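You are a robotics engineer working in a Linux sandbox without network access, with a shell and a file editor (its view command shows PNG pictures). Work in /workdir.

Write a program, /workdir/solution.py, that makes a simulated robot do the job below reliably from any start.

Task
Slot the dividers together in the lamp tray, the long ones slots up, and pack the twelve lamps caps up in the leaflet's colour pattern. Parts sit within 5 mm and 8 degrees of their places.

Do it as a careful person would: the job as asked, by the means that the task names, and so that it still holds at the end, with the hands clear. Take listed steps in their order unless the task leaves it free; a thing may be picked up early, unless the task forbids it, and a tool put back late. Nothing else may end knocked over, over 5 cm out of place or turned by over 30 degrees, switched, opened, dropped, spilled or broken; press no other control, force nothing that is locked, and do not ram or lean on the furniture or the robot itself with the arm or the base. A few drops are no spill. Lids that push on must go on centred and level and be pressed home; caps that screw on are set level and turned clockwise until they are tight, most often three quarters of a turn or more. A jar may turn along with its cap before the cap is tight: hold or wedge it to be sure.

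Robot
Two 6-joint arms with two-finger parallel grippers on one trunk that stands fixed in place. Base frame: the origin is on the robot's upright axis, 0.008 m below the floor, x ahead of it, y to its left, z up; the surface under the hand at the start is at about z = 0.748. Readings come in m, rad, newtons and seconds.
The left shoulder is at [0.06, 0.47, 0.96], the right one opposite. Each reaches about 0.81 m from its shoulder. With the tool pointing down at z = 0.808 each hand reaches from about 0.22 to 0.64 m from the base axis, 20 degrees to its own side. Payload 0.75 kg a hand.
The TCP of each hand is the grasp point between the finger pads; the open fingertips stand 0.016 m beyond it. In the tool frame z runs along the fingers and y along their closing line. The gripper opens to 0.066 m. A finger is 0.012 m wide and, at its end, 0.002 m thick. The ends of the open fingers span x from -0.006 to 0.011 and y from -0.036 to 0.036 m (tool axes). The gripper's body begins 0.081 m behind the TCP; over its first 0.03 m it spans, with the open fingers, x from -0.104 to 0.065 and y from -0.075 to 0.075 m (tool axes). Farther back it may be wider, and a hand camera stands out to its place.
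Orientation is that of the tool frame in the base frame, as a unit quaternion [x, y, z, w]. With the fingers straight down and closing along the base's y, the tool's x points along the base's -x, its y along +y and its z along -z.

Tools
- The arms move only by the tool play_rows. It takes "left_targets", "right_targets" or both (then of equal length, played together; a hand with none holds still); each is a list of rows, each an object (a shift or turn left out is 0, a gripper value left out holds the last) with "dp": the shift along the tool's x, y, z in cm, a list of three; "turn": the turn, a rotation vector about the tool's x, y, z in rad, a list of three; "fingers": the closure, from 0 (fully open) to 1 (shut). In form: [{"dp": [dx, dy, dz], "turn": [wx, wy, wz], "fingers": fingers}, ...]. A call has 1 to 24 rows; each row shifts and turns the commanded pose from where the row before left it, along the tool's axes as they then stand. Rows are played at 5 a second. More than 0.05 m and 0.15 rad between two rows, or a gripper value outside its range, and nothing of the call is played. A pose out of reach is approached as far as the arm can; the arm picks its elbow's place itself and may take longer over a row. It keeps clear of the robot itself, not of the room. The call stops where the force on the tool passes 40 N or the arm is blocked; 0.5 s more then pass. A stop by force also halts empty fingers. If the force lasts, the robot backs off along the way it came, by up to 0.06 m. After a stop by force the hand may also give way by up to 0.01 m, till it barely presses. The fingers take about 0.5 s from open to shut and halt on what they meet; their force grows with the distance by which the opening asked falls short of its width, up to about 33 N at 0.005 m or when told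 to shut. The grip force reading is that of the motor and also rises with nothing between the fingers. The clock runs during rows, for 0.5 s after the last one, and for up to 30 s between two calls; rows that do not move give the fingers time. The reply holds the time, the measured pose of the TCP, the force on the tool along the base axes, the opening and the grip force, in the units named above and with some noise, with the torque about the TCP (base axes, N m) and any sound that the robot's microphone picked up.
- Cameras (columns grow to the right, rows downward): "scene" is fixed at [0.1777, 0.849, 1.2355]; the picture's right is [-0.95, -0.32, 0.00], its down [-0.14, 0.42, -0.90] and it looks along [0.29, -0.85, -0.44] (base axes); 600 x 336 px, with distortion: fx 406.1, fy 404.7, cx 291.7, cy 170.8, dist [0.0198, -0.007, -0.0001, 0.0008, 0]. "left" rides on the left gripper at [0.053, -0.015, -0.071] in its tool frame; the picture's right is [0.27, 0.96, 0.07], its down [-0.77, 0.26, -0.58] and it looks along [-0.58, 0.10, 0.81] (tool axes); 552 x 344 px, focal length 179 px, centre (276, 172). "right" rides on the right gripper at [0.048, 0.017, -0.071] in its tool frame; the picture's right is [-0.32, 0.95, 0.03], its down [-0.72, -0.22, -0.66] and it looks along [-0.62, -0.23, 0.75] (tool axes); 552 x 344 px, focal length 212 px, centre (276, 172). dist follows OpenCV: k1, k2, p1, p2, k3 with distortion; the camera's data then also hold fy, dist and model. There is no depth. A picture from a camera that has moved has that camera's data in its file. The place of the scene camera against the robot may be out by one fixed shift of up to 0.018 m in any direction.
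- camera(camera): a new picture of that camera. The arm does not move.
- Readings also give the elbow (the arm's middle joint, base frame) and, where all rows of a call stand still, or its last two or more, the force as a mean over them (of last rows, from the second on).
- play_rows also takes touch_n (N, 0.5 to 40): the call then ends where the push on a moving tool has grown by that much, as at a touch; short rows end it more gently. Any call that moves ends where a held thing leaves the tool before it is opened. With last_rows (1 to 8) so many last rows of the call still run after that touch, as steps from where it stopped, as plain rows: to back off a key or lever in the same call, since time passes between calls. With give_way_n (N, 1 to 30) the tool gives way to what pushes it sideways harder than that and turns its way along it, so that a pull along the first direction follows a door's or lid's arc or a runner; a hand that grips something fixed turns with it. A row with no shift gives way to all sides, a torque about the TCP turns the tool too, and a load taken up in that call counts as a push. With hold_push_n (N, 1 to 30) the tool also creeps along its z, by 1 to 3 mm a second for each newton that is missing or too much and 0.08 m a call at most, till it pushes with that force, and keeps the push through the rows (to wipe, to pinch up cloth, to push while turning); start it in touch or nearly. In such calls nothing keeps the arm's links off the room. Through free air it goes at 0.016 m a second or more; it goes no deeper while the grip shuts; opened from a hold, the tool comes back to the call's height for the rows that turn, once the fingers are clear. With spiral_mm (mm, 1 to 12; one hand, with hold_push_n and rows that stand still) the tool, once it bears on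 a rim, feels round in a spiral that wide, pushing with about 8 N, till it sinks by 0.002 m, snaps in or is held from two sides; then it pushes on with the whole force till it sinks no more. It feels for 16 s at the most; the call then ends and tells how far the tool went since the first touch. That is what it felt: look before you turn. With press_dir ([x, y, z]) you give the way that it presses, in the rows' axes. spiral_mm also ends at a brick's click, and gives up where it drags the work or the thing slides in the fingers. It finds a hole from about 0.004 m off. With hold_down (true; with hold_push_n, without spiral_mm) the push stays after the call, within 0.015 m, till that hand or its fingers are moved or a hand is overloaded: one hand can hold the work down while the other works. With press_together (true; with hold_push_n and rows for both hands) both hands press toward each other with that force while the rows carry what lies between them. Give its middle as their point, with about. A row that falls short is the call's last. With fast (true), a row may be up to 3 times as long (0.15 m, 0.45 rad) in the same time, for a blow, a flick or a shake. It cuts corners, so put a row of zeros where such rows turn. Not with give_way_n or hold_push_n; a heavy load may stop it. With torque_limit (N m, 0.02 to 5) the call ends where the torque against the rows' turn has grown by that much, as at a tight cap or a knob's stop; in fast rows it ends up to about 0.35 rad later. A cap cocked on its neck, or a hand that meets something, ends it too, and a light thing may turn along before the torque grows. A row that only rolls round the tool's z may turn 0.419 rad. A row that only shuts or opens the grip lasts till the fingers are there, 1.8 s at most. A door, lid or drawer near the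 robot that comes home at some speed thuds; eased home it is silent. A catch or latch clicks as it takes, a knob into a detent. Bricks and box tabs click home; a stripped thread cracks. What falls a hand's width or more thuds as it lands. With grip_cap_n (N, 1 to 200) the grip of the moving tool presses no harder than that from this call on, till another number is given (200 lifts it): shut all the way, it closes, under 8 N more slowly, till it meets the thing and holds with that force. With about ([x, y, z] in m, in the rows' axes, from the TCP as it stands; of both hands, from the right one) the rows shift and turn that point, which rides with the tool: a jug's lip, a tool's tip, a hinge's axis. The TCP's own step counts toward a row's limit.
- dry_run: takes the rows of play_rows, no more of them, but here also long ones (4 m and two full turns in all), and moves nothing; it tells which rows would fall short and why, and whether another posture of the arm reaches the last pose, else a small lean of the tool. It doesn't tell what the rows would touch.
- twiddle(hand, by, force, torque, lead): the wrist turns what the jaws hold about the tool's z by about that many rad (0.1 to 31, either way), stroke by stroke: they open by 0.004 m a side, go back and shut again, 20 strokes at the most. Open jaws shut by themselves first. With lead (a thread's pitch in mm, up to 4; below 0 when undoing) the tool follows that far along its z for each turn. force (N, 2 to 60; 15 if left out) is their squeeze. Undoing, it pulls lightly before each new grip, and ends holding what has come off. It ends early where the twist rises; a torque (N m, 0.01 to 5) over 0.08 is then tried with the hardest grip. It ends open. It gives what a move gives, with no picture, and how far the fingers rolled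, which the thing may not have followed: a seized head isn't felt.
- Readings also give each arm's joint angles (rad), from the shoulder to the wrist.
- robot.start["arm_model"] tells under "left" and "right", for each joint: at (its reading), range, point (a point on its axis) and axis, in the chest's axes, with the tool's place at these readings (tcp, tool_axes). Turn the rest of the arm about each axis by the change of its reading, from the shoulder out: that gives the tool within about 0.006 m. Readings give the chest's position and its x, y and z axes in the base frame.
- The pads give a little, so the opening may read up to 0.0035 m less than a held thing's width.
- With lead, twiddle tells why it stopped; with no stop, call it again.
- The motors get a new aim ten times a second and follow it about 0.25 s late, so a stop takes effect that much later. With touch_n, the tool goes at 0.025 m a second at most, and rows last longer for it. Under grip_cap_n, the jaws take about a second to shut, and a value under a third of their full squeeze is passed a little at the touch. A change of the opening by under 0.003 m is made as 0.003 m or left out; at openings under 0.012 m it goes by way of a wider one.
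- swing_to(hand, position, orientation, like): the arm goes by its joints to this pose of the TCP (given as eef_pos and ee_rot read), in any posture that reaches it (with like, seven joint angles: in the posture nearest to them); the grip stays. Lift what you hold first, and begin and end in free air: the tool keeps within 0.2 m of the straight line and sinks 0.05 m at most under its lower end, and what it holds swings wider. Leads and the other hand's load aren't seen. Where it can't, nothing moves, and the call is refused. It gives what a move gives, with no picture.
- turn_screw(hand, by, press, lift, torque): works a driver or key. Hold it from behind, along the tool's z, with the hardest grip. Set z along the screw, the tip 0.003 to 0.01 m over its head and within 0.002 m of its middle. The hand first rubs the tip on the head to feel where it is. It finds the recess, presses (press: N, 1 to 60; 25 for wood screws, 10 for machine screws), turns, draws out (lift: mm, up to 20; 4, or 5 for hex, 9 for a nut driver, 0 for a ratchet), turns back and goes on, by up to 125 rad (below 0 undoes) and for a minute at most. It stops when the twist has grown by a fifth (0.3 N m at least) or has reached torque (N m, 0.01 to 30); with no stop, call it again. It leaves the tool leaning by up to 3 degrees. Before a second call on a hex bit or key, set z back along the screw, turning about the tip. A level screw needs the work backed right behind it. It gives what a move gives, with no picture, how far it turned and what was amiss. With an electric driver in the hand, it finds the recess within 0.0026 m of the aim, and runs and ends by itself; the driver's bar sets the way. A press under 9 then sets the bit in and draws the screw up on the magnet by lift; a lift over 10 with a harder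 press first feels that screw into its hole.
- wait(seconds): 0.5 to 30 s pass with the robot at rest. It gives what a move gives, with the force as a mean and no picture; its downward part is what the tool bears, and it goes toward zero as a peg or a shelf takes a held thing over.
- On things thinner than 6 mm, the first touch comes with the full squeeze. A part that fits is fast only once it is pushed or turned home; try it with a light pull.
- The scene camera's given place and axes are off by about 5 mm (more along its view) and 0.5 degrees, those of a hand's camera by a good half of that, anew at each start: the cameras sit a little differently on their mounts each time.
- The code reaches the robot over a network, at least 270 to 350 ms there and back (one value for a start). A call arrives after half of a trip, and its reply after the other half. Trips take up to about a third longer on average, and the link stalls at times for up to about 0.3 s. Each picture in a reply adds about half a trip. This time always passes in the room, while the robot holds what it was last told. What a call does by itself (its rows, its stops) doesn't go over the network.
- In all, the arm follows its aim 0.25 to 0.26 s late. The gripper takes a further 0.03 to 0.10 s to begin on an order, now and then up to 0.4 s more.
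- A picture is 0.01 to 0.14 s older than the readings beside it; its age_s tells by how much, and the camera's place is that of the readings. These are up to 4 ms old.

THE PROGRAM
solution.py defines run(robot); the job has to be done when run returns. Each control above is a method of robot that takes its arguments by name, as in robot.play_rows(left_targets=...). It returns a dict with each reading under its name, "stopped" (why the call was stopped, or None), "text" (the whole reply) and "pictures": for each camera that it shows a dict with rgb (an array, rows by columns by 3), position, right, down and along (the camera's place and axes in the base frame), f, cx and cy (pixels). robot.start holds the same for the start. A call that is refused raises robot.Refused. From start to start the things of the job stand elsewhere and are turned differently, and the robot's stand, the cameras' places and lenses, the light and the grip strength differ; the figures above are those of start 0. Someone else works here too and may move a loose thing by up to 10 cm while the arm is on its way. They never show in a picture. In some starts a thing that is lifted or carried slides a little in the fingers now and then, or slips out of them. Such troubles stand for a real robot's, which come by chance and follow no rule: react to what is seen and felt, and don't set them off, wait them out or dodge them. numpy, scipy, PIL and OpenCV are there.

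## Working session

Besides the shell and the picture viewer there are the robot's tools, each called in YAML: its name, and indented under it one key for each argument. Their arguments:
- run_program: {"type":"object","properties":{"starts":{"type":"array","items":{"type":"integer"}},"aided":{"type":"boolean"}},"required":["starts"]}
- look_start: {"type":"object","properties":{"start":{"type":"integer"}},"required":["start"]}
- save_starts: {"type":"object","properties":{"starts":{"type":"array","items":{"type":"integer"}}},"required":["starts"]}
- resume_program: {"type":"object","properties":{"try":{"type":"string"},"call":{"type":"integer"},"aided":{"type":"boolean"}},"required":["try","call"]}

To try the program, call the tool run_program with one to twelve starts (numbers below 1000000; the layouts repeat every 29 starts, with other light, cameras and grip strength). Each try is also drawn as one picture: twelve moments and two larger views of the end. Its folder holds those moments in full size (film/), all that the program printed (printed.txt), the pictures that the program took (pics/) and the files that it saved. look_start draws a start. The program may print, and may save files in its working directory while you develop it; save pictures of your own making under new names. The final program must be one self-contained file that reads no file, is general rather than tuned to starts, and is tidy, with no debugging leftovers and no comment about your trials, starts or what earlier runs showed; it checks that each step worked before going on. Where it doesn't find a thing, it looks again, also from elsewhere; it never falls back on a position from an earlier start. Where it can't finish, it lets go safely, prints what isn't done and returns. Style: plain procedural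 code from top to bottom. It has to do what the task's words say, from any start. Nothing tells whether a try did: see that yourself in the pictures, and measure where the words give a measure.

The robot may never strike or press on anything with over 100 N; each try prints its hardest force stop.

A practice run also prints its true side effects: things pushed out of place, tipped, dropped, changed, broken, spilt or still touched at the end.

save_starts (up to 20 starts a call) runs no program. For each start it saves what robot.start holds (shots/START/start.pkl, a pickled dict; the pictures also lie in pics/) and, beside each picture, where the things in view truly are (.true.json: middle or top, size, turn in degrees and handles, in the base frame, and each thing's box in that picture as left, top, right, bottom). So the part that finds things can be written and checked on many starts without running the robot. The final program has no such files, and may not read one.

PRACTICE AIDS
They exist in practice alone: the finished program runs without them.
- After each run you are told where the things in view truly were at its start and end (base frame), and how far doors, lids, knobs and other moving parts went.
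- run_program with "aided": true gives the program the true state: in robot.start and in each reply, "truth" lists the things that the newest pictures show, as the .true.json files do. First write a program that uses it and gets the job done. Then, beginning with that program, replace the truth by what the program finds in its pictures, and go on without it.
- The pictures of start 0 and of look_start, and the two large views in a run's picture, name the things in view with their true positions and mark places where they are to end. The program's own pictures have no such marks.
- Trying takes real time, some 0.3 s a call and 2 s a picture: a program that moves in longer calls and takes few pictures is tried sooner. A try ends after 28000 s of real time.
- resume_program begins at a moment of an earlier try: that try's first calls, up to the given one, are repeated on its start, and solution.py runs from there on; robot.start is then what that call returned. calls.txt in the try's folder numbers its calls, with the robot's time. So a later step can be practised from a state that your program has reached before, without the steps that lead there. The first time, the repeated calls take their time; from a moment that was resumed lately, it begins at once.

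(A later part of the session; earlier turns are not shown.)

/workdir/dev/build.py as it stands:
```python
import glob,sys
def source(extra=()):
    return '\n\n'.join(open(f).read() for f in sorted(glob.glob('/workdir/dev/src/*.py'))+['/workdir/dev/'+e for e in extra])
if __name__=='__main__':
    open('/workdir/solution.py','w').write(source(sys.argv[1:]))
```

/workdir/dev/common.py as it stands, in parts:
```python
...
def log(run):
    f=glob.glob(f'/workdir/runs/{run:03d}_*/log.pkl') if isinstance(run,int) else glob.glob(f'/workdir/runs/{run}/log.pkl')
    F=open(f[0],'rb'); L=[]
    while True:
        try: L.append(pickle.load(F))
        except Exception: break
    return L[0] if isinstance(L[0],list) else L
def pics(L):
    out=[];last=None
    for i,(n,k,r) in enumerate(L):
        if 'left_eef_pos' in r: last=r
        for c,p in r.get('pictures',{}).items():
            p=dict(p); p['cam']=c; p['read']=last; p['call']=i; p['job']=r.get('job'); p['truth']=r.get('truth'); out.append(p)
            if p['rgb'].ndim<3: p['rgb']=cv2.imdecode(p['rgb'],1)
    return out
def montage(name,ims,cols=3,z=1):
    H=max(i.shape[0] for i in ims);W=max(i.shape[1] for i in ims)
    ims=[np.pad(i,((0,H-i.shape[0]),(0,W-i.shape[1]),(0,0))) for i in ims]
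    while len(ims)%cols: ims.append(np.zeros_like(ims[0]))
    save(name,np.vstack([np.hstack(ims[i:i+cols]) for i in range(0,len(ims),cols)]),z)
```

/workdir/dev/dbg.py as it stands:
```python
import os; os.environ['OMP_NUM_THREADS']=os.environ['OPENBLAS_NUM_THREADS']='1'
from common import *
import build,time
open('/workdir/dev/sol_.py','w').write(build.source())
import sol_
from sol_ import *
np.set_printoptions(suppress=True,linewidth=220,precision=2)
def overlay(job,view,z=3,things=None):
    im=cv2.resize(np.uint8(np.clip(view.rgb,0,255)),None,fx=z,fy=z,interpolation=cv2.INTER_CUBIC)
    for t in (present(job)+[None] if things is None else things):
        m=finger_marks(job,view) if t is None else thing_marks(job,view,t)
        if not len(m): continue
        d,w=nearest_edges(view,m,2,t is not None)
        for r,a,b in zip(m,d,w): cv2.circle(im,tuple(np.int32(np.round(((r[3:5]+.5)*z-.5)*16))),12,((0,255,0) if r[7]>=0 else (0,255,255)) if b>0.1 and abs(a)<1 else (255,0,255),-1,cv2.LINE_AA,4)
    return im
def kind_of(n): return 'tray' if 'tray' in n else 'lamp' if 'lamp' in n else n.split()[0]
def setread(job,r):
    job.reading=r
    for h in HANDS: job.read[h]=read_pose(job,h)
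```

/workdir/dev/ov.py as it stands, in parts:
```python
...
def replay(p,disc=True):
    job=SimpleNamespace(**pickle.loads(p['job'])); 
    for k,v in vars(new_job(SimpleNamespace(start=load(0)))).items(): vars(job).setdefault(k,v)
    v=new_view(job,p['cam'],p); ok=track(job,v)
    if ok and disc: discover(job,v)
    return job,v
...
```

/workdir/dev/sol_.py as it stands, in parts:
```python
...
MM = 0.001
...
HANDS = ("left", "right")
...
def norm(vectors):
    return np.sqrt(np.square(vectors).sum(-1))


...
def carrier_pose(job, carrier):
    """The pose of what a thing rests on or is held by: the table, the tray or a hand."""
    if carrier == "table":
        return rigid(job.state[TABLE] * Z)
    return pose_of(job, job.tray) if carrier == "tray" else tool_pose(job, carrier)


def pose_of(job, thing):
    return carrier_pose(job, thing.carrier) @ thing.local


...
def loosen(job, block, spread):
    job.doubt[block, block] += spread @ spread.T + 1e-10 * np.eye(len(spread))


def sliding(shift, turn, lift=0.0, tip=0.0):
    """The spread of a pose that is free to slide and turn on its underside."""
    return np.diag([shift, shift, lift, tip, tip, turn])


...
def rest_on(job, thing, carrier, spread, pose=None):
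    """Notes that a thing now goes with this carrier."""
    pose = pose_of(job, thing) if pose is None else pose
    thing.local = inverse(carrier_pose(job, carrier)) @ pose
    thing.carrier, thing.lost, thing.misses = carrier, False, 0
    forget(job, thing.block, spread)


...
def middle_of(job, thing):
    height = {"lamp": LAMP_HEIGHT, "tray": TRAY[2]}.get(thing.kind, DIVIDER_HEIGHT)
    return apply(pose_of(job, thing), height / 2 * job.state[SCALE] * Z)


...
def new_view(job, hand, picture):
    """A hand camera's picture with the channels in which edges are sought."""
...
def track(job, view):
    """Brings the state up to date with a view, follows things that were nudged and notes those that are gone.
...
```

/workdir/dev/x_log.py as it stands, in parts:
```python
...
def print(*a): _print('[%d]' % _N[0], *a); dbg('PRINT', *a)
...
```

View /workdir/runs/018_start72/film.png

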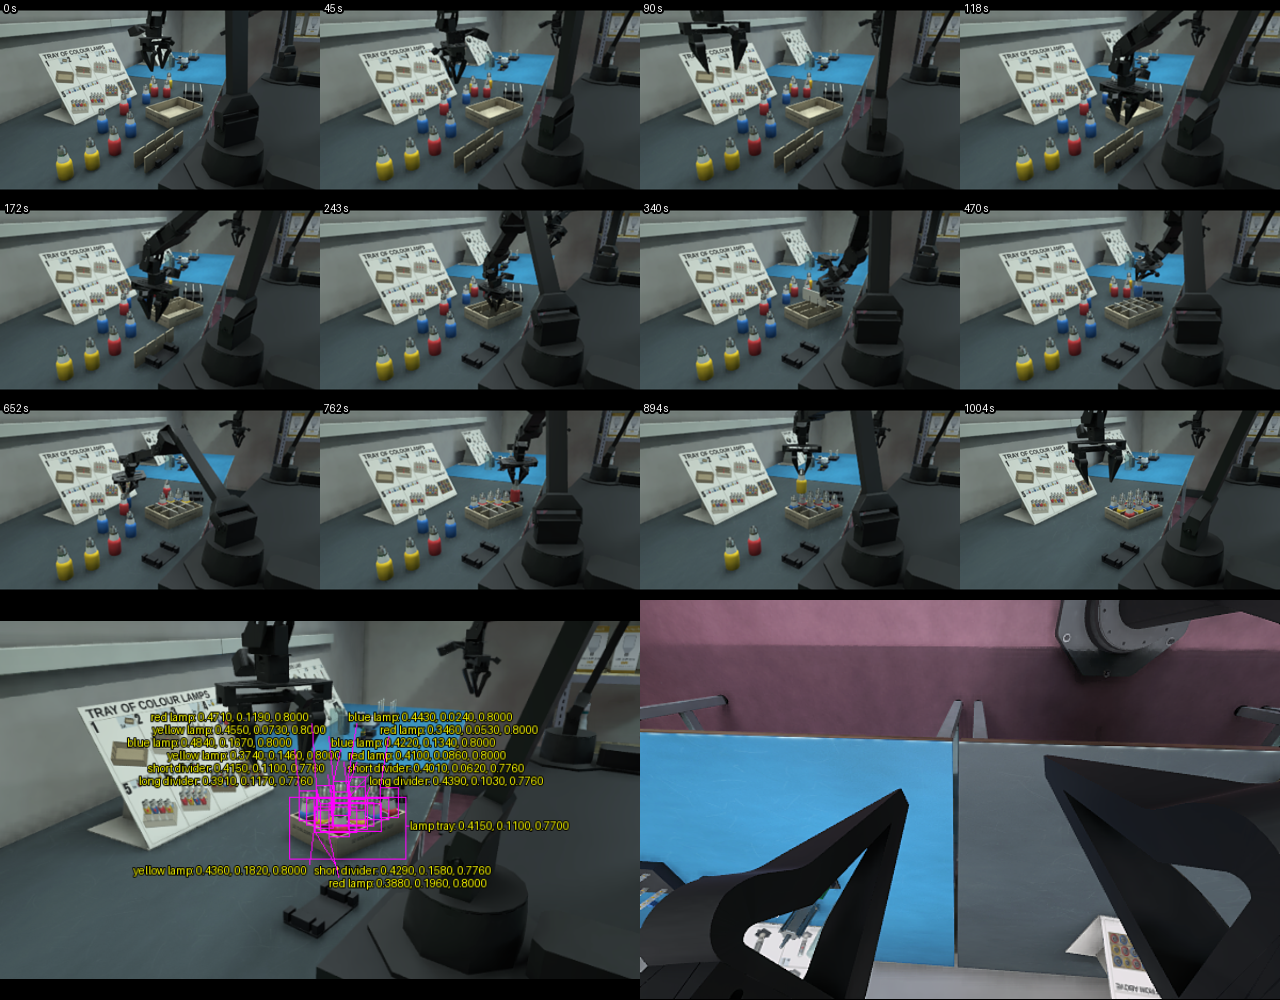

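```bash
cd /workdir/dev; cat ov.py; awk -F'[][ ]' '$2>=0 && $2<=86' ../runs/018_start72/out.txt | cut -c1-200; Z=2 H=688 python3 ov.py 018_start72 80 82 94 95
```

```text
# ov.py RUN call... : replay the looks at these calls, draw overlays
from dbg import *
import sys
def replay(p,disc=True):
    job=SimpleNamespace(**pickle.loads(p['job'])); 
    for k,v in vars(new_job(SimpleNamespace(start=load(0)))).items(): vars(job).setdefault(k,v)
    v=new_view(job,p['cam'],p); ok=track(job,v)
    if ok and disc: discover(job,v)
    return job,v
if __name__=='__main__':
    P={p['call']:p for p in pics(log(sys.argv[1]))}; ims=[]; z=float(os.environ.get('Z',1.5))
    for c in map(int,sys.argv[2:]):
        job,v=replay(P[c]); print(c,' '.join('#%d %.2f/%d%s'%(i,t.support,t.shown,'L'*t.lost) for i,t in enumerate(job.things) if t.shown>3))
        ims.append(overlay(job,v,z,job.things+[None])[:int(float(os.environ.get('H',240))*z)])
    montage('a.png',ims,2 if z>1.1 else 3,1)
[5 7]   look l look_at 8.5s o66.0 tray 0.99/397 1009
[7 18]   look l look_at 5.7s o66.0 tray 0.99/257 1209
[9 27]   look l look_at 2.9s o66.0 tray 0.00/0 120c
[11 33]   look l look_at 2.8s o66.0 tray 0.99/225 120c
[13 39]   look l look_at 2.8s o66.0 tray 0.98/263 121c
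[15 45]   look l look_at 2.8s o66.0 tray 0.91/100 121c
[18 56]   look r look_at 3.4s o66.0 tray 0.96/234 123c low#2 0.30/21
[20 63]   look r look_at 0.7s o66.0 tray 0.91/190 123c
[22 66]   look r look_at 0.4s o66.0 tray 0.00/0 123c
[24 70]   look r look_at 0.7s o66.0 tray 0.96/198 123c
[26 74]   look r look_at 0.9s o66.0 tray 0.79/76 123c
[28 78]   look r look_at 1.0s o66.0 tray 0.94/51 123c low#1 0.45/20
[31 86]   look l look_at 0.7s o66.0 tray 0.91/270 123c
[33 90]   look l look_at 0.6s o66.0 tray 0.89/148 123c
[35 93]   look l look_at 0.4s o66.0 tray 0.00/0 123c
[38 100]   look r look_at 0.6s o66.0 tray 1.00/39 123c
[41 107]   look l look_at 0.6s o66.0 tray 1.00/93 123c
[43 111]   look l look_at 0.5s o66.0 tray 0.00/0 123c
[45 114]   look l look_at 0.4s o66.0 tray 0.00/0 123c
[45 114] MOVE long divider #1 left  margin 9.0 tilt 0 [278.  422.6 798.3] [443.6 113.9 797.3]
[47 118]   look l take 0.7s o28.1 tray 0.91/67 it 0.98/126 tilt 0.2 pad [ 17.5  -1.7 135. ] ang -0.2 | true [-0.6  0.4  0.2] 0
[49 122]   look l close_in 0.5s o28.1 tray 0.95/66 it 0.99/136 tilt 0.1 pad [19.  -1.9 77.6] ang -0.1 | true [-1.   0.7  0.3] 0
[51 124]   look l close_in 0.4s o28.1 tray 1.00/1 it 0.99/137 tilt 0.1 pad [18.7 -1.7 41.6] ang -0.3 | true [-1.   0.6  0.4] 0
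[52 126]    settle 1 [-1.7  0.5 -1.6] -> [-0.7  0.2 -1.1]
[54 128]   look l take 0.5s o2.6 tray 0.00/0 it 0.99/48 tilt 0.4 pad [18.4 -0.2 41.2] ang -0.0 | true [-0.1 -0.1  0.2] 0
[56 131]   look l take 0.7s o2.6 tray 0.00/0 it 0.98/48 tilt 0.8 pad [18.4 -0.2 41.4] ang -0.0 | true [-0.2  0.2  0.4] 0
[58 136]   look l watch 0.6s o2.6 tray 0.99/360 it 0.89/46 tilt 0.2 pad [18.6 -0.1 41.6] ang 0.1 | true [ 0.2 -0.4  1.1] 0
[60 141]   look r look_at 0.7s o66.0 tray 0.91/254 it 0.79/38 tilt 0.2 pad [18.6 -0.1 41.5] ang 0.1 | true [-0.2 -0.1  1.3] 0
[62 144]   look l watch 0.5s o2.6 tray 1.00/384 it 1.00/38 tilt 0.3 pad [18.7 -0.1 41.7] ang 0.2 | true [ 0.4 -0.3  0.3] 0
[63 144]   look r look_at 0.8s o66.0 tray 0.92/251 it 0.92/39 tilt 0.3 pad [18.8 -0.1 41.3] ang 0.2 | true [ 0.4 -0.1 -0. ] 0
[66 150]    settle 3 [ 0.8  1.3 -3.5] -> [ 0.2 -0.3  1.9]
[67 151]    down [-0.8  0.5 -1.1] F [ 2.4 -2.9  4.5]
[68 153]    down [ 0.3  0.8 -1.7] F [ 2.2 -3.1  5.7]
[69 154]    down [ 0.3  0.5 -1.6] F [ 2.9 -2.4  5.4]
[70 156]    down [ 0.3  0.7 -1.6] F [ 3.3 -2.4  5.9]
[71 157]    down [-0.1  1.1 -2.2] F [ 0.7 -0.5  5. ]
[72 158]    down [ 0.5 -0.3  1. ] F [ 2.8 -1.5  8.3]
[73 158]   look l watch 0.5s o2.6 tray 1.00/399 it 0.91/49 tilt 0.2 pad [18.6 -0.1 41.4] ang 0.0 | true [ 0.4 -0.5  0.2] 0
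[74 158]   look r look_at 0.7s o66.0 tray 0.96/207 it 0.88/24 tilt 0.2 pad [18.5 -0.1 41.5] ang 0.1 | true [ 0.5 -0.5  0.2] 0
[77 165]   look l confirm 0.5s o13.5 tray 1.00/370 it 0.96/82 tilt 0.0 pad [ 20.5   0.5 136.1] ang 0.1 | true [ 0.3 -0.1  0.6] 0
[77 165] END [ 0.4 -0.   0.1] tray [415.5 105. ] empty 17
[77 165] MOVE long divider #2 left  margin 9.0 tilt 0 [317.  416.7 799. ] [396.  127.4 796.9]
[80 172]   look l take 0.6s o27.6 tray 0.85/97 it 1.00/126 tilt 0.3 pad [ 21.2   1.9 133.5] ang 0.2 | true [ 0.4  3.2 -0.5] 0
[82 175]   look l close_in 0.5s o27.6 tray 0.86/99 it 0.95/136 tilt 0.3 pad [19.5  0.4 77.1] ang 0.0 | true [ 0.4  3.2 -0.5] 0
[84 178]   look l close_in 0.4s o27.6 tray 0.79/28 it 0.92/141 tilt 0.3 pad [18.6 -0.5 40.8] ang -0.0 | true [ 0.4  3.3 -0.4] 0
[86 180]   look l take 0.4s o2.6 tray 0.00/0 it 0.96/47 tilt 0.4 pad [19.  -0.4 40.4] ang 0.4 | true [ 0.7  3.8 -0.6] 0
80 #0 0.85/97 #1 0.95/5 #2 1.00/126 #4 0.82/15 #5 0.93/13 #6 0.97/77 #9 1.00/50 #13 0.96/95
82 #0 0.86/99 #2 0.95/136 #6 0.99/78 #9 0.99/39 #13 0.94/127
94 #0 0.98/443 #1 0.91/117 #2 0.90/36 #7 0.94/89 #8 1.00/15 #10 0.98/41 #12 0.86/6 #15 1.00/27
95 #0 0.92/239 #1 0.83/52 #2 0.73/36 #3 0.97/102 #5 0.99/74 #7 0.97/32 #8 1.00/23 #9 0.90/10 #10 1.00/21 #11 0.95/46 #12 0.97/41 #14 0.98/59 #15 0.88/26
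```

View /workdir/view/a.png

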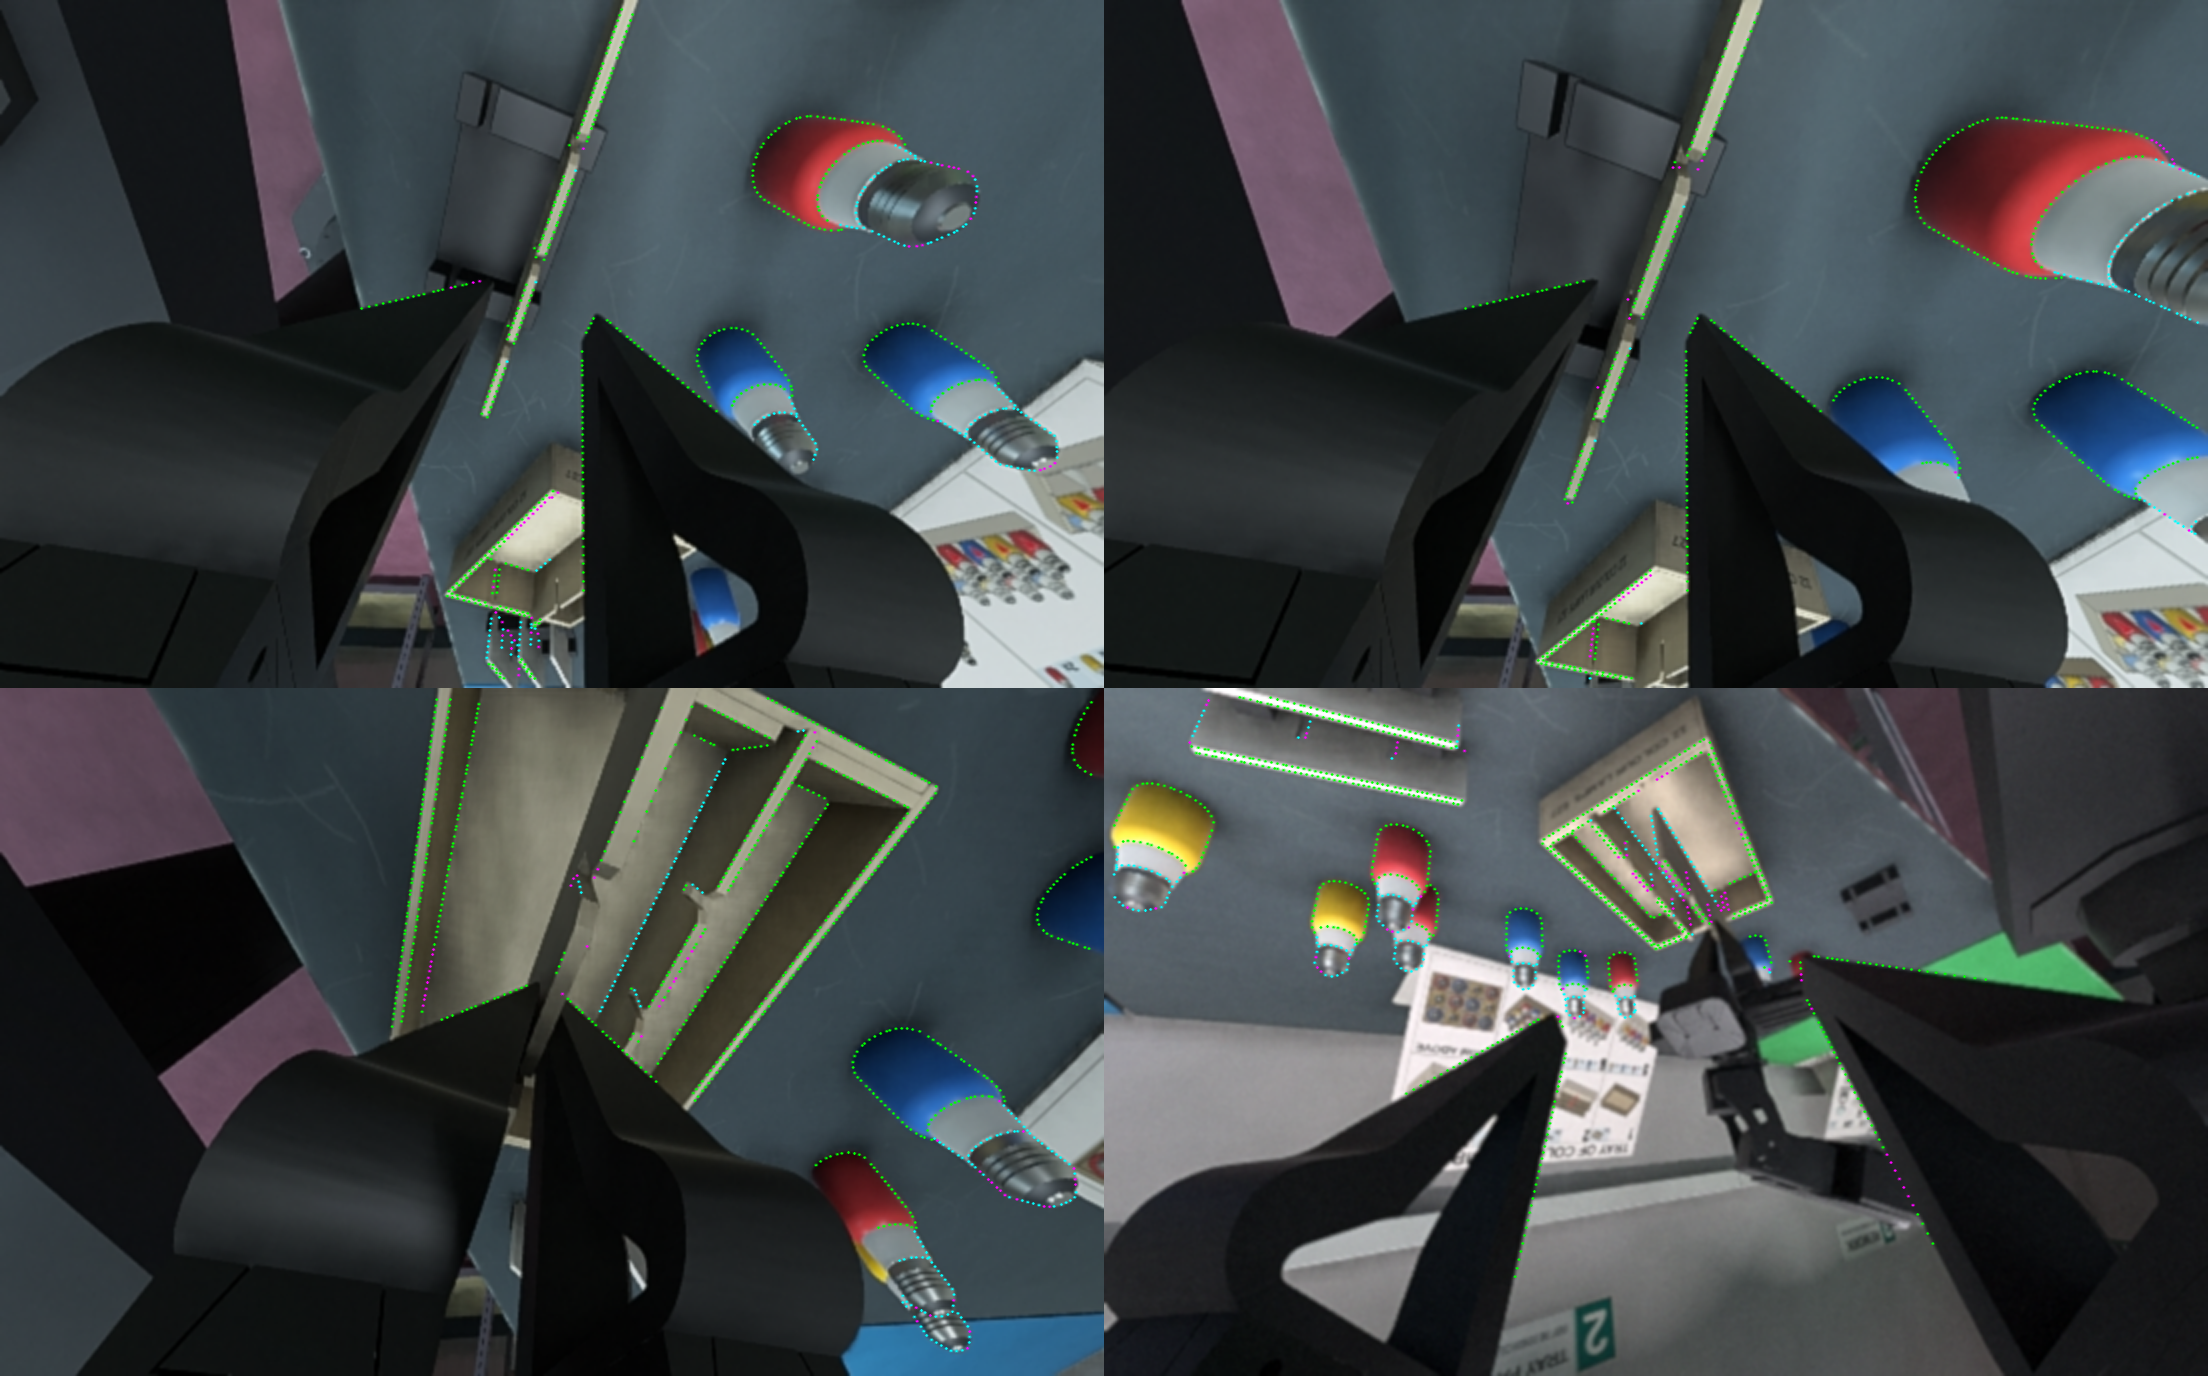

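```bash
cd /workdir/dev; cat dbg.py; cat > lenerr.py <<'EOF'
from ov import *
import re
for d in sorted(glob.glob('/workdir/runs/'+sys.argv[1])):
    run=d.split('/')[-1]; lines=open(d+'/out.txt').read().split('\n'); P=None; cur=None; last=None; out=[]
    for l in lines:
        m=re.match(r'\[(\d+) \d+\] MOVE (\w+) (\w+) #(\d+)',l)
        if m: cur=int(m[4]) if m[3]=='divider' else None; last=None
        m=re.match(r'\[(\d+) \d+\]   look',l)
        if m: last=int(m[1])
        if ' down ' in l and cur is not None:
            P=P or {p['call']:p for p in pics(log(run))}
            job,v=replay(P[last],False); T=P[last]['truth']; e=[]
            th=job.things[cur]
            for t in (job.tray,th):
                m=middle_of(job,t); r=min(T,key=lambda q:norm(np.array(q['centre'])-m)+(kind_of(q['name'])!=t.kind)); e.append((r['centre']-m)@pose_of(job,th)[:3,:3]*1e3)
            out.append('%s%d@%d %s'%(th.kind[0],cur,last,np.round(e[1]-e[0],1))); cur=None
    print(run,*out,flush=True)
EOF
python3 lenerr.py '01[78]*'
```

```text
import os; os.environ['OMP_NUM_THREADS']=os.environ['OPENBLAS_NUM_THREADS']='1'
from common import *
import build,time
open('/workdir/dev/sol_.py','w').write(build.source())
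import sol_
from sol_ import *
np.set_printoptions(suppress=True,linewidth=220,precision=2)
def overlay(job,view,z=3,things=None):
    im=cv2.resize(np.uint8(np.clip(view.rgb,0,255)),None,fx=z,fy=z,interpolation=cv2.INTER_CUBIC)
    for t in (present(job)+[None] if things is None else things):
        m=finger_marks(job,view) if t is None else thing_marks(job,view,t)
        if not len(m): continue
        d,w=nearest_edges(view,m,2,t is not None)
        for r,a,b in zip(m,d,w): cv2.circle(im,tuple(np.int32(np.round(((r[3:5]+.5)*z-.5)*16))),12,((0,255,0) if r[7]>=0 else (0,255,255)) if b>0.1 and abs(a)<1 else (255,0,255),-1,cv2.LINE_AA,4)
    return im
def kind_of(n): return 'tray' if 'tray' in n else 'lamp' if 'lamp' in n else n.split()[0]
def setread(job,r):
    job.reading=r
    for h in HANDS: job.read[h]=read_pose(job,h)
017_start31 l1@56 [-0.4  0.6 -0.4] l2@88 [0.7 0.8 0.5] s3@119 [ 0.3 -0.3  0.2] s4@150 [-0.8  0.1  0.6] s5@181 [-1.2 -0.1  0.7]
017_start59 l1@62 [ 0.4 -0.4  0.1] l2@93 [0.3 0.9 0.1] s3@124 [0.2 0.4 0.4] s4@155 [0.4 0.9 0.5] s5@188 [ 0.3 -0.4  0.1]
017_start61 l2@60 [-0.8 -0.1 -0.2] l1@114 [-0.3  0.1  0.1] s5@146 [-0.6 -0.5 -0. ] s4@176 [-0.   0.   0.1] s3@208 [-0.8 -0.1  0.8]
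017_start64 l1@63 [-0.3  0.8  0.7] l2@94 [1.2 0.2 0.4] s3@125 [ 1.  -0.4  0.6] s4@174 [ 1.1 -0.2  0.1] s5@218 [-1.1 -0.6  0.7]
018_start66 l1@57 [0.2 0.1 0.2] l2@90 [ 0.9 -0.9 -2.1] l2@106 [0.1 0.5 0.8] s3@136 [0.5 0.6 1.2] s4@166 [ 0.3 -0.1  0.9] s5@216 [0.1 0.4 0.8]
018_start67 l2@58 [-1.3  0.5 -0.6] l1@93 [ 0.3 -0.1  0.5] s5@126 [ 0.2 -0.6  0.6] s3@156 [ 0.1 -0.5  0.2] s4@185 [-0.  -0.3  0.5]
018_start68 l1@95 [ 0.9 -0.7  1.3] l2@127 [-0.5 -0.4  0.5] s5@160 [-0.1 -0.   1. ] s3@204 [-0.9 -0.1  0.5] s4@254 [1.1 0.3 0.9]
018_start69 l1@60 [ 0.2 -0.1  0.2] l2@89 [ 0.1 -0.9  0.1] s5@122 [-0.5  0.4  0.5] s3@154 [-0.2 -0.3 -0.1] s4@199 [-0.3 -0.5  0.2]
018_start70 l1@75 [-0.  -0.4 -0.2] l2@107 [ 0.5  0.  -0.9] s3@141 [ 0.1 -0.3 -0.6] s4@173 [ 0.2  0.8 -0.6] s5@203 [ 0.3  0.1 -0.3]
018_start71 l1@69 [-0.1  0.2  0.3] l2@101 [-0.1  0.  -0.1] s3@132 [-2.1  1.7 -0.2] s5@166 [-1.  -0.4  0.2] s4@199 [-1.3  0.3  0.1]
018_start72 l1@63 [-0.1  0.2 -1.2] l2@95 [ 5.1 -0.8 -1.5] l2@112 [ 2.6 -0.3 -0.8] s4@144 [-0.1 -0.4 -0.5] s5@181 [-0.7 -0.6 -0.8] s3@213 [-0.3  0.7  0.1]
018_start73 l2@61 [-0.1  0.6 -0.3] l1@93 [-0.8 -1.  -1.4] s4@139 [ 0.1 -0.1 -0.8] s3@174 [-0.1  1.   0. ] s5@204 [-0.6 -0.6 -0.1]
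018_start74 l2@58 [-0.  -0.7 -0.4] l1@90 [ 0.6 -0.5 -0.3] s3@126 [ 0.3 -0.3  0.7] s5@157 [ 0.6  0.7 -0.2] s4@205 [ 0.1  0.2 -0.2]
018_start75 l2@56 [-0.8  0.   0.3] l1@89 [ 1.3 -0.1  0.9] s5@122 [1.8 0.1 0.7] s4@155 [ 0.3 -0.1 -0.2] s3@186 [0.1 0.7 1.3]
```

```bash
cd /workdir/dev; cat slides.py; python3 slides.py '01[2-8]*' | cut -c1-250; grep -c MOVE ../runs/01[2-8]*/out.txt | tr '\n' ' '
```

```text
import re,sys,glob
for f in sorted(sum((glob.glob(f'/workdir/runs/{a}/out.txt') for a in sys.argv[1:]),[])):
    last=None;name=None
    for l in open(f):
        if 'MOVE' in l:
            name=' '.join(l.split()[3:5]); last=last if 'held' in l else None
        if 'left the tool' in l and '!!' in l: print(f.split('/')[3],l.split(']')[0],name,'OUT',l.split('row')[1][:3]); last=None
        m=re.search(r'look (.) (take|watch|hand_over) .* o([\d.]+) .*pad \[ *([-\d.]+) +([-\d.]+) +([-\d.]+) *\] ang ([-\d.]+)',l)
        if m and (float(m[3])<5 or 'lamp' in name and float(m[3])<30):
            v=[float(m[i]) for i in (4,6,7)]
            if last and last[0]==m[1] and (abs(v[1]-last[1][1])>2.5 or abs(v[2]-last[1][2])>3.5): print(f.split('/')[3],l.split(']')[0],name,m[2],last[1],v)
            last=m[1],v
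013_start31 [190 352 blue lamp OUT  6 
013_start38 [127 272 short divider take [0.0, 45.0, 0.1] [-1.9, 38.1, -11.4]
013_start38 [129 278 short divider watch [-1.9, 38.1, -11.4] [-0.0, 43.9, 0.8]
013_start38 [158 325 short divider take [0.4, 45.1, 0.2] [-1.2, 37.7, -10.3]
013_start38 [160 331 short divider watch [-1.2, 37.7, -10.3] [1.1, 44.3, 0.7]
013_start38 [427 788 red lamp watch [0.6, 85.2, 0.1] [0.3, 88.5, -0.0]
013_start38 [525 944 red lamp watch [-0.8, 82.6, -0.6] [0.5, 85.8, -0.3]
016_start31 [170 301 short divider watch [0.1, 44.3, -19.8] [0.6, 48.1, -18.9]
016_start31 [325 551 blue lamp OUT  5 
016_start58 [216 398 blue lamp take [0.2, 84.4, -56.3] [-0.9, 94.6, -57.2]
016_start58 [451 786 blue lamp OUT  7 
016_start58 [475 830 blue lamp OUT  6 
016_start58 [497 871 blue lamp watch [0.3, 84.2, -56.5] [-0.0, 89.8, -58.0]
016_start59 [114 221 short divider watch [58.4, 52.0, -10.3] [60.1, 54.6, -16.5]
016_start59 [144 267 short divider watch [61.2, 56.0, -20.4] [61.3, 55.8, -29.4]
016_start59 [367 617 red lamp OUT  10
016_start61 [59 131 long divider watch [-20.0, 47.3, -40.1] [-21.4, 49.3, -43.7]
016_start61 [489 878 red lamp watch [0.0, 88.1, -67.6] [0.1, 87.3, -73.1]
016_start61 [593 1164 long divider watch [83.8, 49.6, -0.2] [84.7, 43.3, -12.1]
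016_start63 [77 172 long divider watch [-20.0, 44.7, -20.0] [-20.3, 43.5, -33.5]
016_start63 [81 182 long divider watch [-20.3, 43.5, -33.5] [-19.4, 40.6, -35.3]
016_start64 [222 518 long divider watch [21.8, 50.8, 0.6] [25.3, 51.3, -11.1]
016_start64 [224 524 long divider watch [25.3, 51.3, -11.1] [24.5, 50.0, -4.0]
017_start59 [219 428 blue lamp watch [0.6, 94.8, -40.7] [0.5, 99.7, -40.7]
017_start59 [289 540 yellow lamp OUT  7 
017_start59 [438 789 red lamp OUT  5 
017_start59 [597 1050 red lamp take [-0.3, 92.6, -0.6] [-0.3, 101.7, -0.8]
017_start61 [103 237 long divider watch [33.1, 39.6, 10.0] [35.1, 43.8, 16.5]
017_start61 [508 958 red lamp OUT  6 
017_start64 [474 867 blue lamp watch [2.2, 91.9, 29.2] [2.5, 99.4, 27.5]
018_start66 [97 186 long divider watch [16.9, 40.3, 0.6] [18.0, 37.3, 1.8]
018_start66 [101 194 long divider watch [18.0, 37.3, 1.8] [17.8, 40.6, -2.6]
018_start71 [449 834 yellow lamp take [0.0, 92.3, -0.8] [1.1, 106.1, -0.1]
018_start72 [102 207 long divider watch [19.7, 41.2, 0.9] [18.8, 38.2, -7.6]
018_start72 [237 427 blue lamp OUT  5 
018_start72 [453 788 blue lamp OUT  6 
018_start73 [56 144 long divider watch [-26.8, 52.1, -35.8] [-28.3, 56.7, -33.1]
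018_start73 [60 153 long divider watch [-28.3, 56.7, -33.1] [-20.5, 52.8, -40.0]
../runs/012_start31/out.txt:0 ../runs/012_start35/out.txt:0 ../runs/012_start38/out.txt:0 ../runs/012_start42/out.txt:0 ../runs/012_start44/out.txt:0 ../runs/012_start49/out.txt:0 ../runs/012_start51/out.txt:0 ../runs/012_start55/out.txt:0 ../runs/013_start31/out.txt:26 ../runs/013_start38/out.txt:19 ../runs/014_start31/out.txt:0 ../runs/015_start13/out.txt:0 ../runs/016_start31/out.txt:17 ../runs/016_start58/out.txt:21 ../runs/016_start59/out.txt:22 ../runs/016_start61/out.txt:21 ../runs/016_start62/out.txt:20 ../runs/016_start63/out.txt:20 ../runs/016_start64/out.txt:10 ../runs/016_start65/out.txt:20 ../runs/017_start31/out.txt:17 ../runs/017_start59/out.txt:22 ../runs/017_start61/out.txt:20 ../runs/017_start64/out.txt:20 ../runs/018_start66/out.txt:18 ../runs/018_start67/out.txt:17 ../runs/018_start68/out.txt:18 ../runs/018_start69/out.txt:17 ../runs/018_start70/out.txt:21 ../runs/018_start71/out.txt:19 ../runs/018_start72/out.txt:20 ../runs/018_start73/out.txt:18 ../runs/018_start74/out.txt:19 ../runs/018_start75/out.txt:17 
```

```bash
cd /workdir/dev; cp -r src src_018; cat ed.py build.py tsurvey.py; cat > reopen.py <<'EOF'
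# open-loop replay of the divider phase from a logged state: reopen.py RUN first last
from ov import *
import re
def errs(job,T,th):
    e=[]
    for t in (job.tray,th):
        m=middle_of(job,t); r=min(T,key=lambda q:norm(np.array(q['centre'])-m)+(kind_of(q['name'])!=t.kind)); e.append((r['centre']-m)@pose_of(job,th)[:3,:3]*1e3)
    return e
def go(run,verbose=False):
    lines=open(f'/workdir/runs/{run}/out.txt').read().split('\n'); marks={}; cur=None; curs={}
    for l in lines:
        m=re.match(r'\[(\d+) \d+\] MOVE (\w+) (\w+) #(\d+)',l)
        if m: cur=int(m[4]) if m[3]=='divider' else None
        m=re.match(r'\[(\d+) \d+\]   look',l)
        if m: last=int(m[1]); curs[last]=cur
        if ' down ' in l and cur is not None: marks[last]=cur; cur=None
    job=None; out=[]
    for p in pics(log(run)):
        if p['job'] is None: continue
        if p['call']>max(marks): break
        old=SimpleNamespace(**pickle.loads(p['job']))
        if job is None:
            if old.pattern is None or old.ground is None: continue
            job=old
        else:
            job.reading,job.read=old.reading,old.read
            for a,b in zip(job.things,old.things):
                if b.carrier in HANDS and a.carrier!=b.carrier: rest_on(job,a,b.carrier,sliding(MM,0.02,MM,0.02))
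                elif a.carrier!=b.carrier or (not b.lost and (a.lost or norm(middle_of(job,a)-middle_of(old,b))>0.012)):
                    rest_on(job,a,b.carrier,sliding(1.5*MM,0.01),carrier_pose(job,b.carrier)@b.local)
                a.seat=b.seat
        c=curs.get(p['call'])
        if c and os.environ.get('LOOSE') and c!=getattr(job,'c',None): loosen(job,job.things[c].block,sliding(float(os.environ['LOOSE'])*MM,0.005))
        job.c=c
        v=new_view(job,p['cam'],p); track(job,v)
        if c and verbose: th=job.things[c]; e=errs(job,p['truth'],th); print(p['call'],c,p['cam'],'%.2f/%d'%(th.support,th.shown),e[1],e[1]-e[0])
        if p['call'] in marks: th=job.things[c]; e=errs(job,p['truth'],th); out.append(np.r_[e[1]-e[0],th.support])
    return np.array(out)
if __name__=='__main__':
    A=[]
    for d in sorted(glob.glob('/workdir/runs/'+sys.argv[1])):
        o=go(d.split('/')[-1],len(sys.argv)>2); A.append(o); print(d[-11:],np.round(o[:,0],1),np.round(o[:,2],1),o[:,3],flush=True)
    print('rms',np.sqrt((np.vstack(A)**2).mean(0)))
EOF
python3 reopen.py 018_start72 v | head -30
```

```text
def sub(f,*pairs):
    s=open('src/'+f).read()
    for a,b in pairs:
        assert a in s,(f,a); s=s.replace(a,b)
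    open('src/'+f,'w').write(s)
def cut(f,a,b,new):
    s=open('src/'+f).read(); i=s.index(a); j=s.index(b,i) if b else len(s); open('src/'+f,'w').write(s[:i]+new+s[j:])
import glob,sys
def source(extra=()):
    return '\n\n'.join(open(f).read() for f in sorted(glob.glob('/workdir/dev/src/*.py'))+['/workdir/dev/'+e for e in extra])
if __name__=='__main__':
    open('/workdir/solution.py','w').write(source(sys.argv[1:]))
from dbg import *
import sys
def run_one(name,verbose=False,upto=17):
    L=log(name); job=new_job(SimpleNamespace(start=L[0][2])); P=pics(L); t0=time.time(); hist=[]; ims=[]; views=[]
    for i,p in list(enumerate(P))[1:upto]:
        setread(job,p['read']); v=new_view(job,p['cam'],p); ok=track(job,v)
        if i>2 and ok: discover(job,v)
        if i>2: hist.append(''.join('%x'%len(present(job,k)) for k in('tray','long','short','lamp'))+('' if ok else '!'))
        if verbose and i>2: ims.append(overlay(job,v,1))
    T=L[0][2].get('truth') or truth(int(name.split('start')[1])%29); E=[]
    for t in T:
        c=[x for x in present(job,kind_of(t['name'])) if x.colour in(None,t['name'].split()[0])]
        E.append(min(((middle_of(job,x)-t['centre']) for x in c),key=norm,default=np.ones(3)))
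    E=np.array(E)*1e3; A=np.c_[np.ones(len(T)),[t['centre'][:2] for t in T]]; R=E-A@np.linalg.lstsq(A,E,rcond=None)[0]
    print(name,'%.0fs'%(time.time()-t0),' '.join(hist),'| mean',E.mean(0),'res %.1f'%norm(R).max(),'scale %.3f/%.3f'%(job.state[0],max(t['size'][0] for t in T)/.221),'min sight',min(t.sightings for t in job.things))
    if verbose: montage('a.png',ims,3,1)
    return job,P
if __name__=='__main__':
    for n in sys.argv[1:]: run_one(n.strip('/').split('/')[-1],len(sys.argv)==2)
47 1 left 0.98/126 [0.39 0.65 0.2 ] [ 0.56  1.36 -0.67]
49 1 left 0.99/136 [0.59 1.04 0.27] [ 0.77  1.76 -0.67]
51 1 left 0.99/137 [0.52 1.05 0.44] [ 0.69  1.77 -0.67]
54 1 left 0.99/48 [-0.06  0.07  0.24] [ 0.12  0.78 -0.86]
56 1 left 0.98/48 [0.14 0.18 0.35] [ 0.33  0.88 -0.81]
58 1 left 0.89/46 [-0.31 -0.24  1.07] [-0.27  0.27 -0.16]
60 1 right 0.79/38 [-0.18  0.13  1.33] [-0.23  0.74  0.21]
62 1 left 1.00/38 [-0.19 -0.45  0.26] [-0.16  0.07 -0.94]
63 1 right 0.92/39 [ 0.   -0.38 -0.04] [-0.06  0.21 -1.18]
80 2 left 1.00/126 [ 3.2  -0.17 -0.48] [ 3.26 -0.55 -1.6 ]
82 2 left 0.95/136 [ 3.22 -0.18 -0.5 ] [ 3.28 -0.5  -1.6 ]
84 2 left 0.92/141 [ 3.32 -0.18 -0.44] [ 3.38 -0.41 -1.54]
86 2 left 0.96/47 [ 3.79 -0.39 -0.62] [ 3.86 -0.62 -1.68]
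88 2 left 0.93/49 [ 3.59 -0.98 -0.65] [ 3.65 -1.23 -1.69]
90 2 left 0.93/46 [ 4.38 -0.89 -0.27] [ 4.48 -1.04 -1.34]
92 2 right 0.81/33 [ 4.44 -0.38  0.23] [ 4.49 -0.55 -0.82]
94 2 left 0.89/36 [ 5.19 -0.58  0.15] [ 5.26 -0.92 -0.94]
95 2 right 0.73/36 [ 5.24 -0.47 -0.41] [ 5.29 -0.75 -1.49]
107 2 left 0.92/53 [ 4.58 -0.21 -1.77] [ 1.62 -0.26 -3.04]
109 2 right 0.82/36 [4.51 0.1  0.08] [ 2.17  0.23 -0.96]
111 2 left 0.93/40 [ 4.39 -0.55  0.5 ] [ 1.84 -0.33 -0.6 ]
112 2 right 0.93/35 [ 4.45 -0.61 -0.22] [ 2.56 -0.31 -1.02]
128 4 left 0.93/62 [ 0.33 -0.63 -0.09] [-1.27  1.6  -0.38]
131 4 left 0.99/77 [ 0.14 -0.53 -0.32] [-1.45  1.68 -0.53]
133 4 left 0.98/46 [-0.06 -0.51 -0.53] [-1.64  1.7  -0.73]
135 4 left 0.88/12 [-0.93 -0.24 -1.16] [-2.51  1.96 -1.35]
137 4 left 0.97/12 [-0.44  0.57 -0.21] [-1.99  2.79 -0.37]
139 4 left 0.82/12 [-0.48 -0.53 -0.78] [ 0.14 -0.25 -0.82]
141 4 right 0.96/51 [-0.26  0.05 -0.3 ] [ 0.38  0.31 -0.33]
143 4 left 0.82/12 [-0.37 -0.51 -0.55] [ 0.3  -0.51 -0.54]Exception ignored on flushing sys.stdout:
BrokenPipeError: [Errno 32] Broken pipe
```

```bash
cd /workdir/dev; python3 reopen.py '018*' > /tmp/base.txt & 
cd /workdir/dev; sleep 3; python3 - <<'EOF'
from common import *
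ims=[]
for run,cs in (('018_start72',(47,49,80,82)),('018_start66',(75,77)),('018_start75',(41,43,45))):
    P={p['call']:p for p in pics(log(run))}
    for c in cs:
        c=min(P,key=lambda k:abs(k-c)); ims.append(P[c]['rgb'][0:260,200:360])
montage('a.png',ims,5,2.5)
EOF
wait; cat /tmp/base.txt
```

```text
018_start66 [0.2 0.9 0.1 0.5 0.3 0.1] [ 0.2 -2.1  0.8  1.3  0.8  0.9] [0.96 0.85 0.75 0.99 0.99 0.99]
018_start67 [-1.3  0.3  0.2  0.1 -0. ] [-0.6  0.5  0.6  0.2  0.5] [0.92 0.81 0.91 0.89 0.95]
018_start68 [ 0.9 -0.5 -0.1 -0.8  1.1] [1.3 0.5 1.  0.5 0.9] [0.92 0.91 0.95 0.97 0.99]
018_start69 [ 0.2  0.1 -0.4 -0.2 -0.3] [ 0.2  0.1  0.5 -0.1  0.2] [0.88 0.75 0.9  0.99 0.97]
018_start70 [-0.   0.5  0.   0.2  0.3] [-0.2 -0.9 -0.7 -0.6 -0.3] [0.88 0.92 0.78 0.98 0.99]
018_start71 [-0.1 -0.1 -2.1 -1.  -1.3] [ 0.3 -0.1 -0.2  0.2  0.1] [0.97 0.92 0.97 0.92 0.97]
018_start72 [-0.1  5.3  2.6 -0.1 -0.7 -0.3] [-1.2 -1.5 -1.  -0.5 -0.8  0.1] [0.92 0.73 0.93 0.99 0.99 0.98]
018_start73 [-0.1 -0.8  0.2 -0.1 -0.6] [-0.3 -1.4 -0.8  0.  -0.1] [0.82 0.88 0.99 0.91 0.99]
018_start74 [-0.   0.6  0.4  0.7  0.1] [-0.4 -0.4  0.6 -0.2 -0.2] [0.91 0.94 1.   0.9  0.99]
018_start75 [-0.8  1.3  1.8  0.4  0.2] [ 0.3  0.8  0.7 -0.   1.3] [0.77 0.63 0.98 1.   0.98]
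rms [1.04 0.53 0.73 0.92]
```

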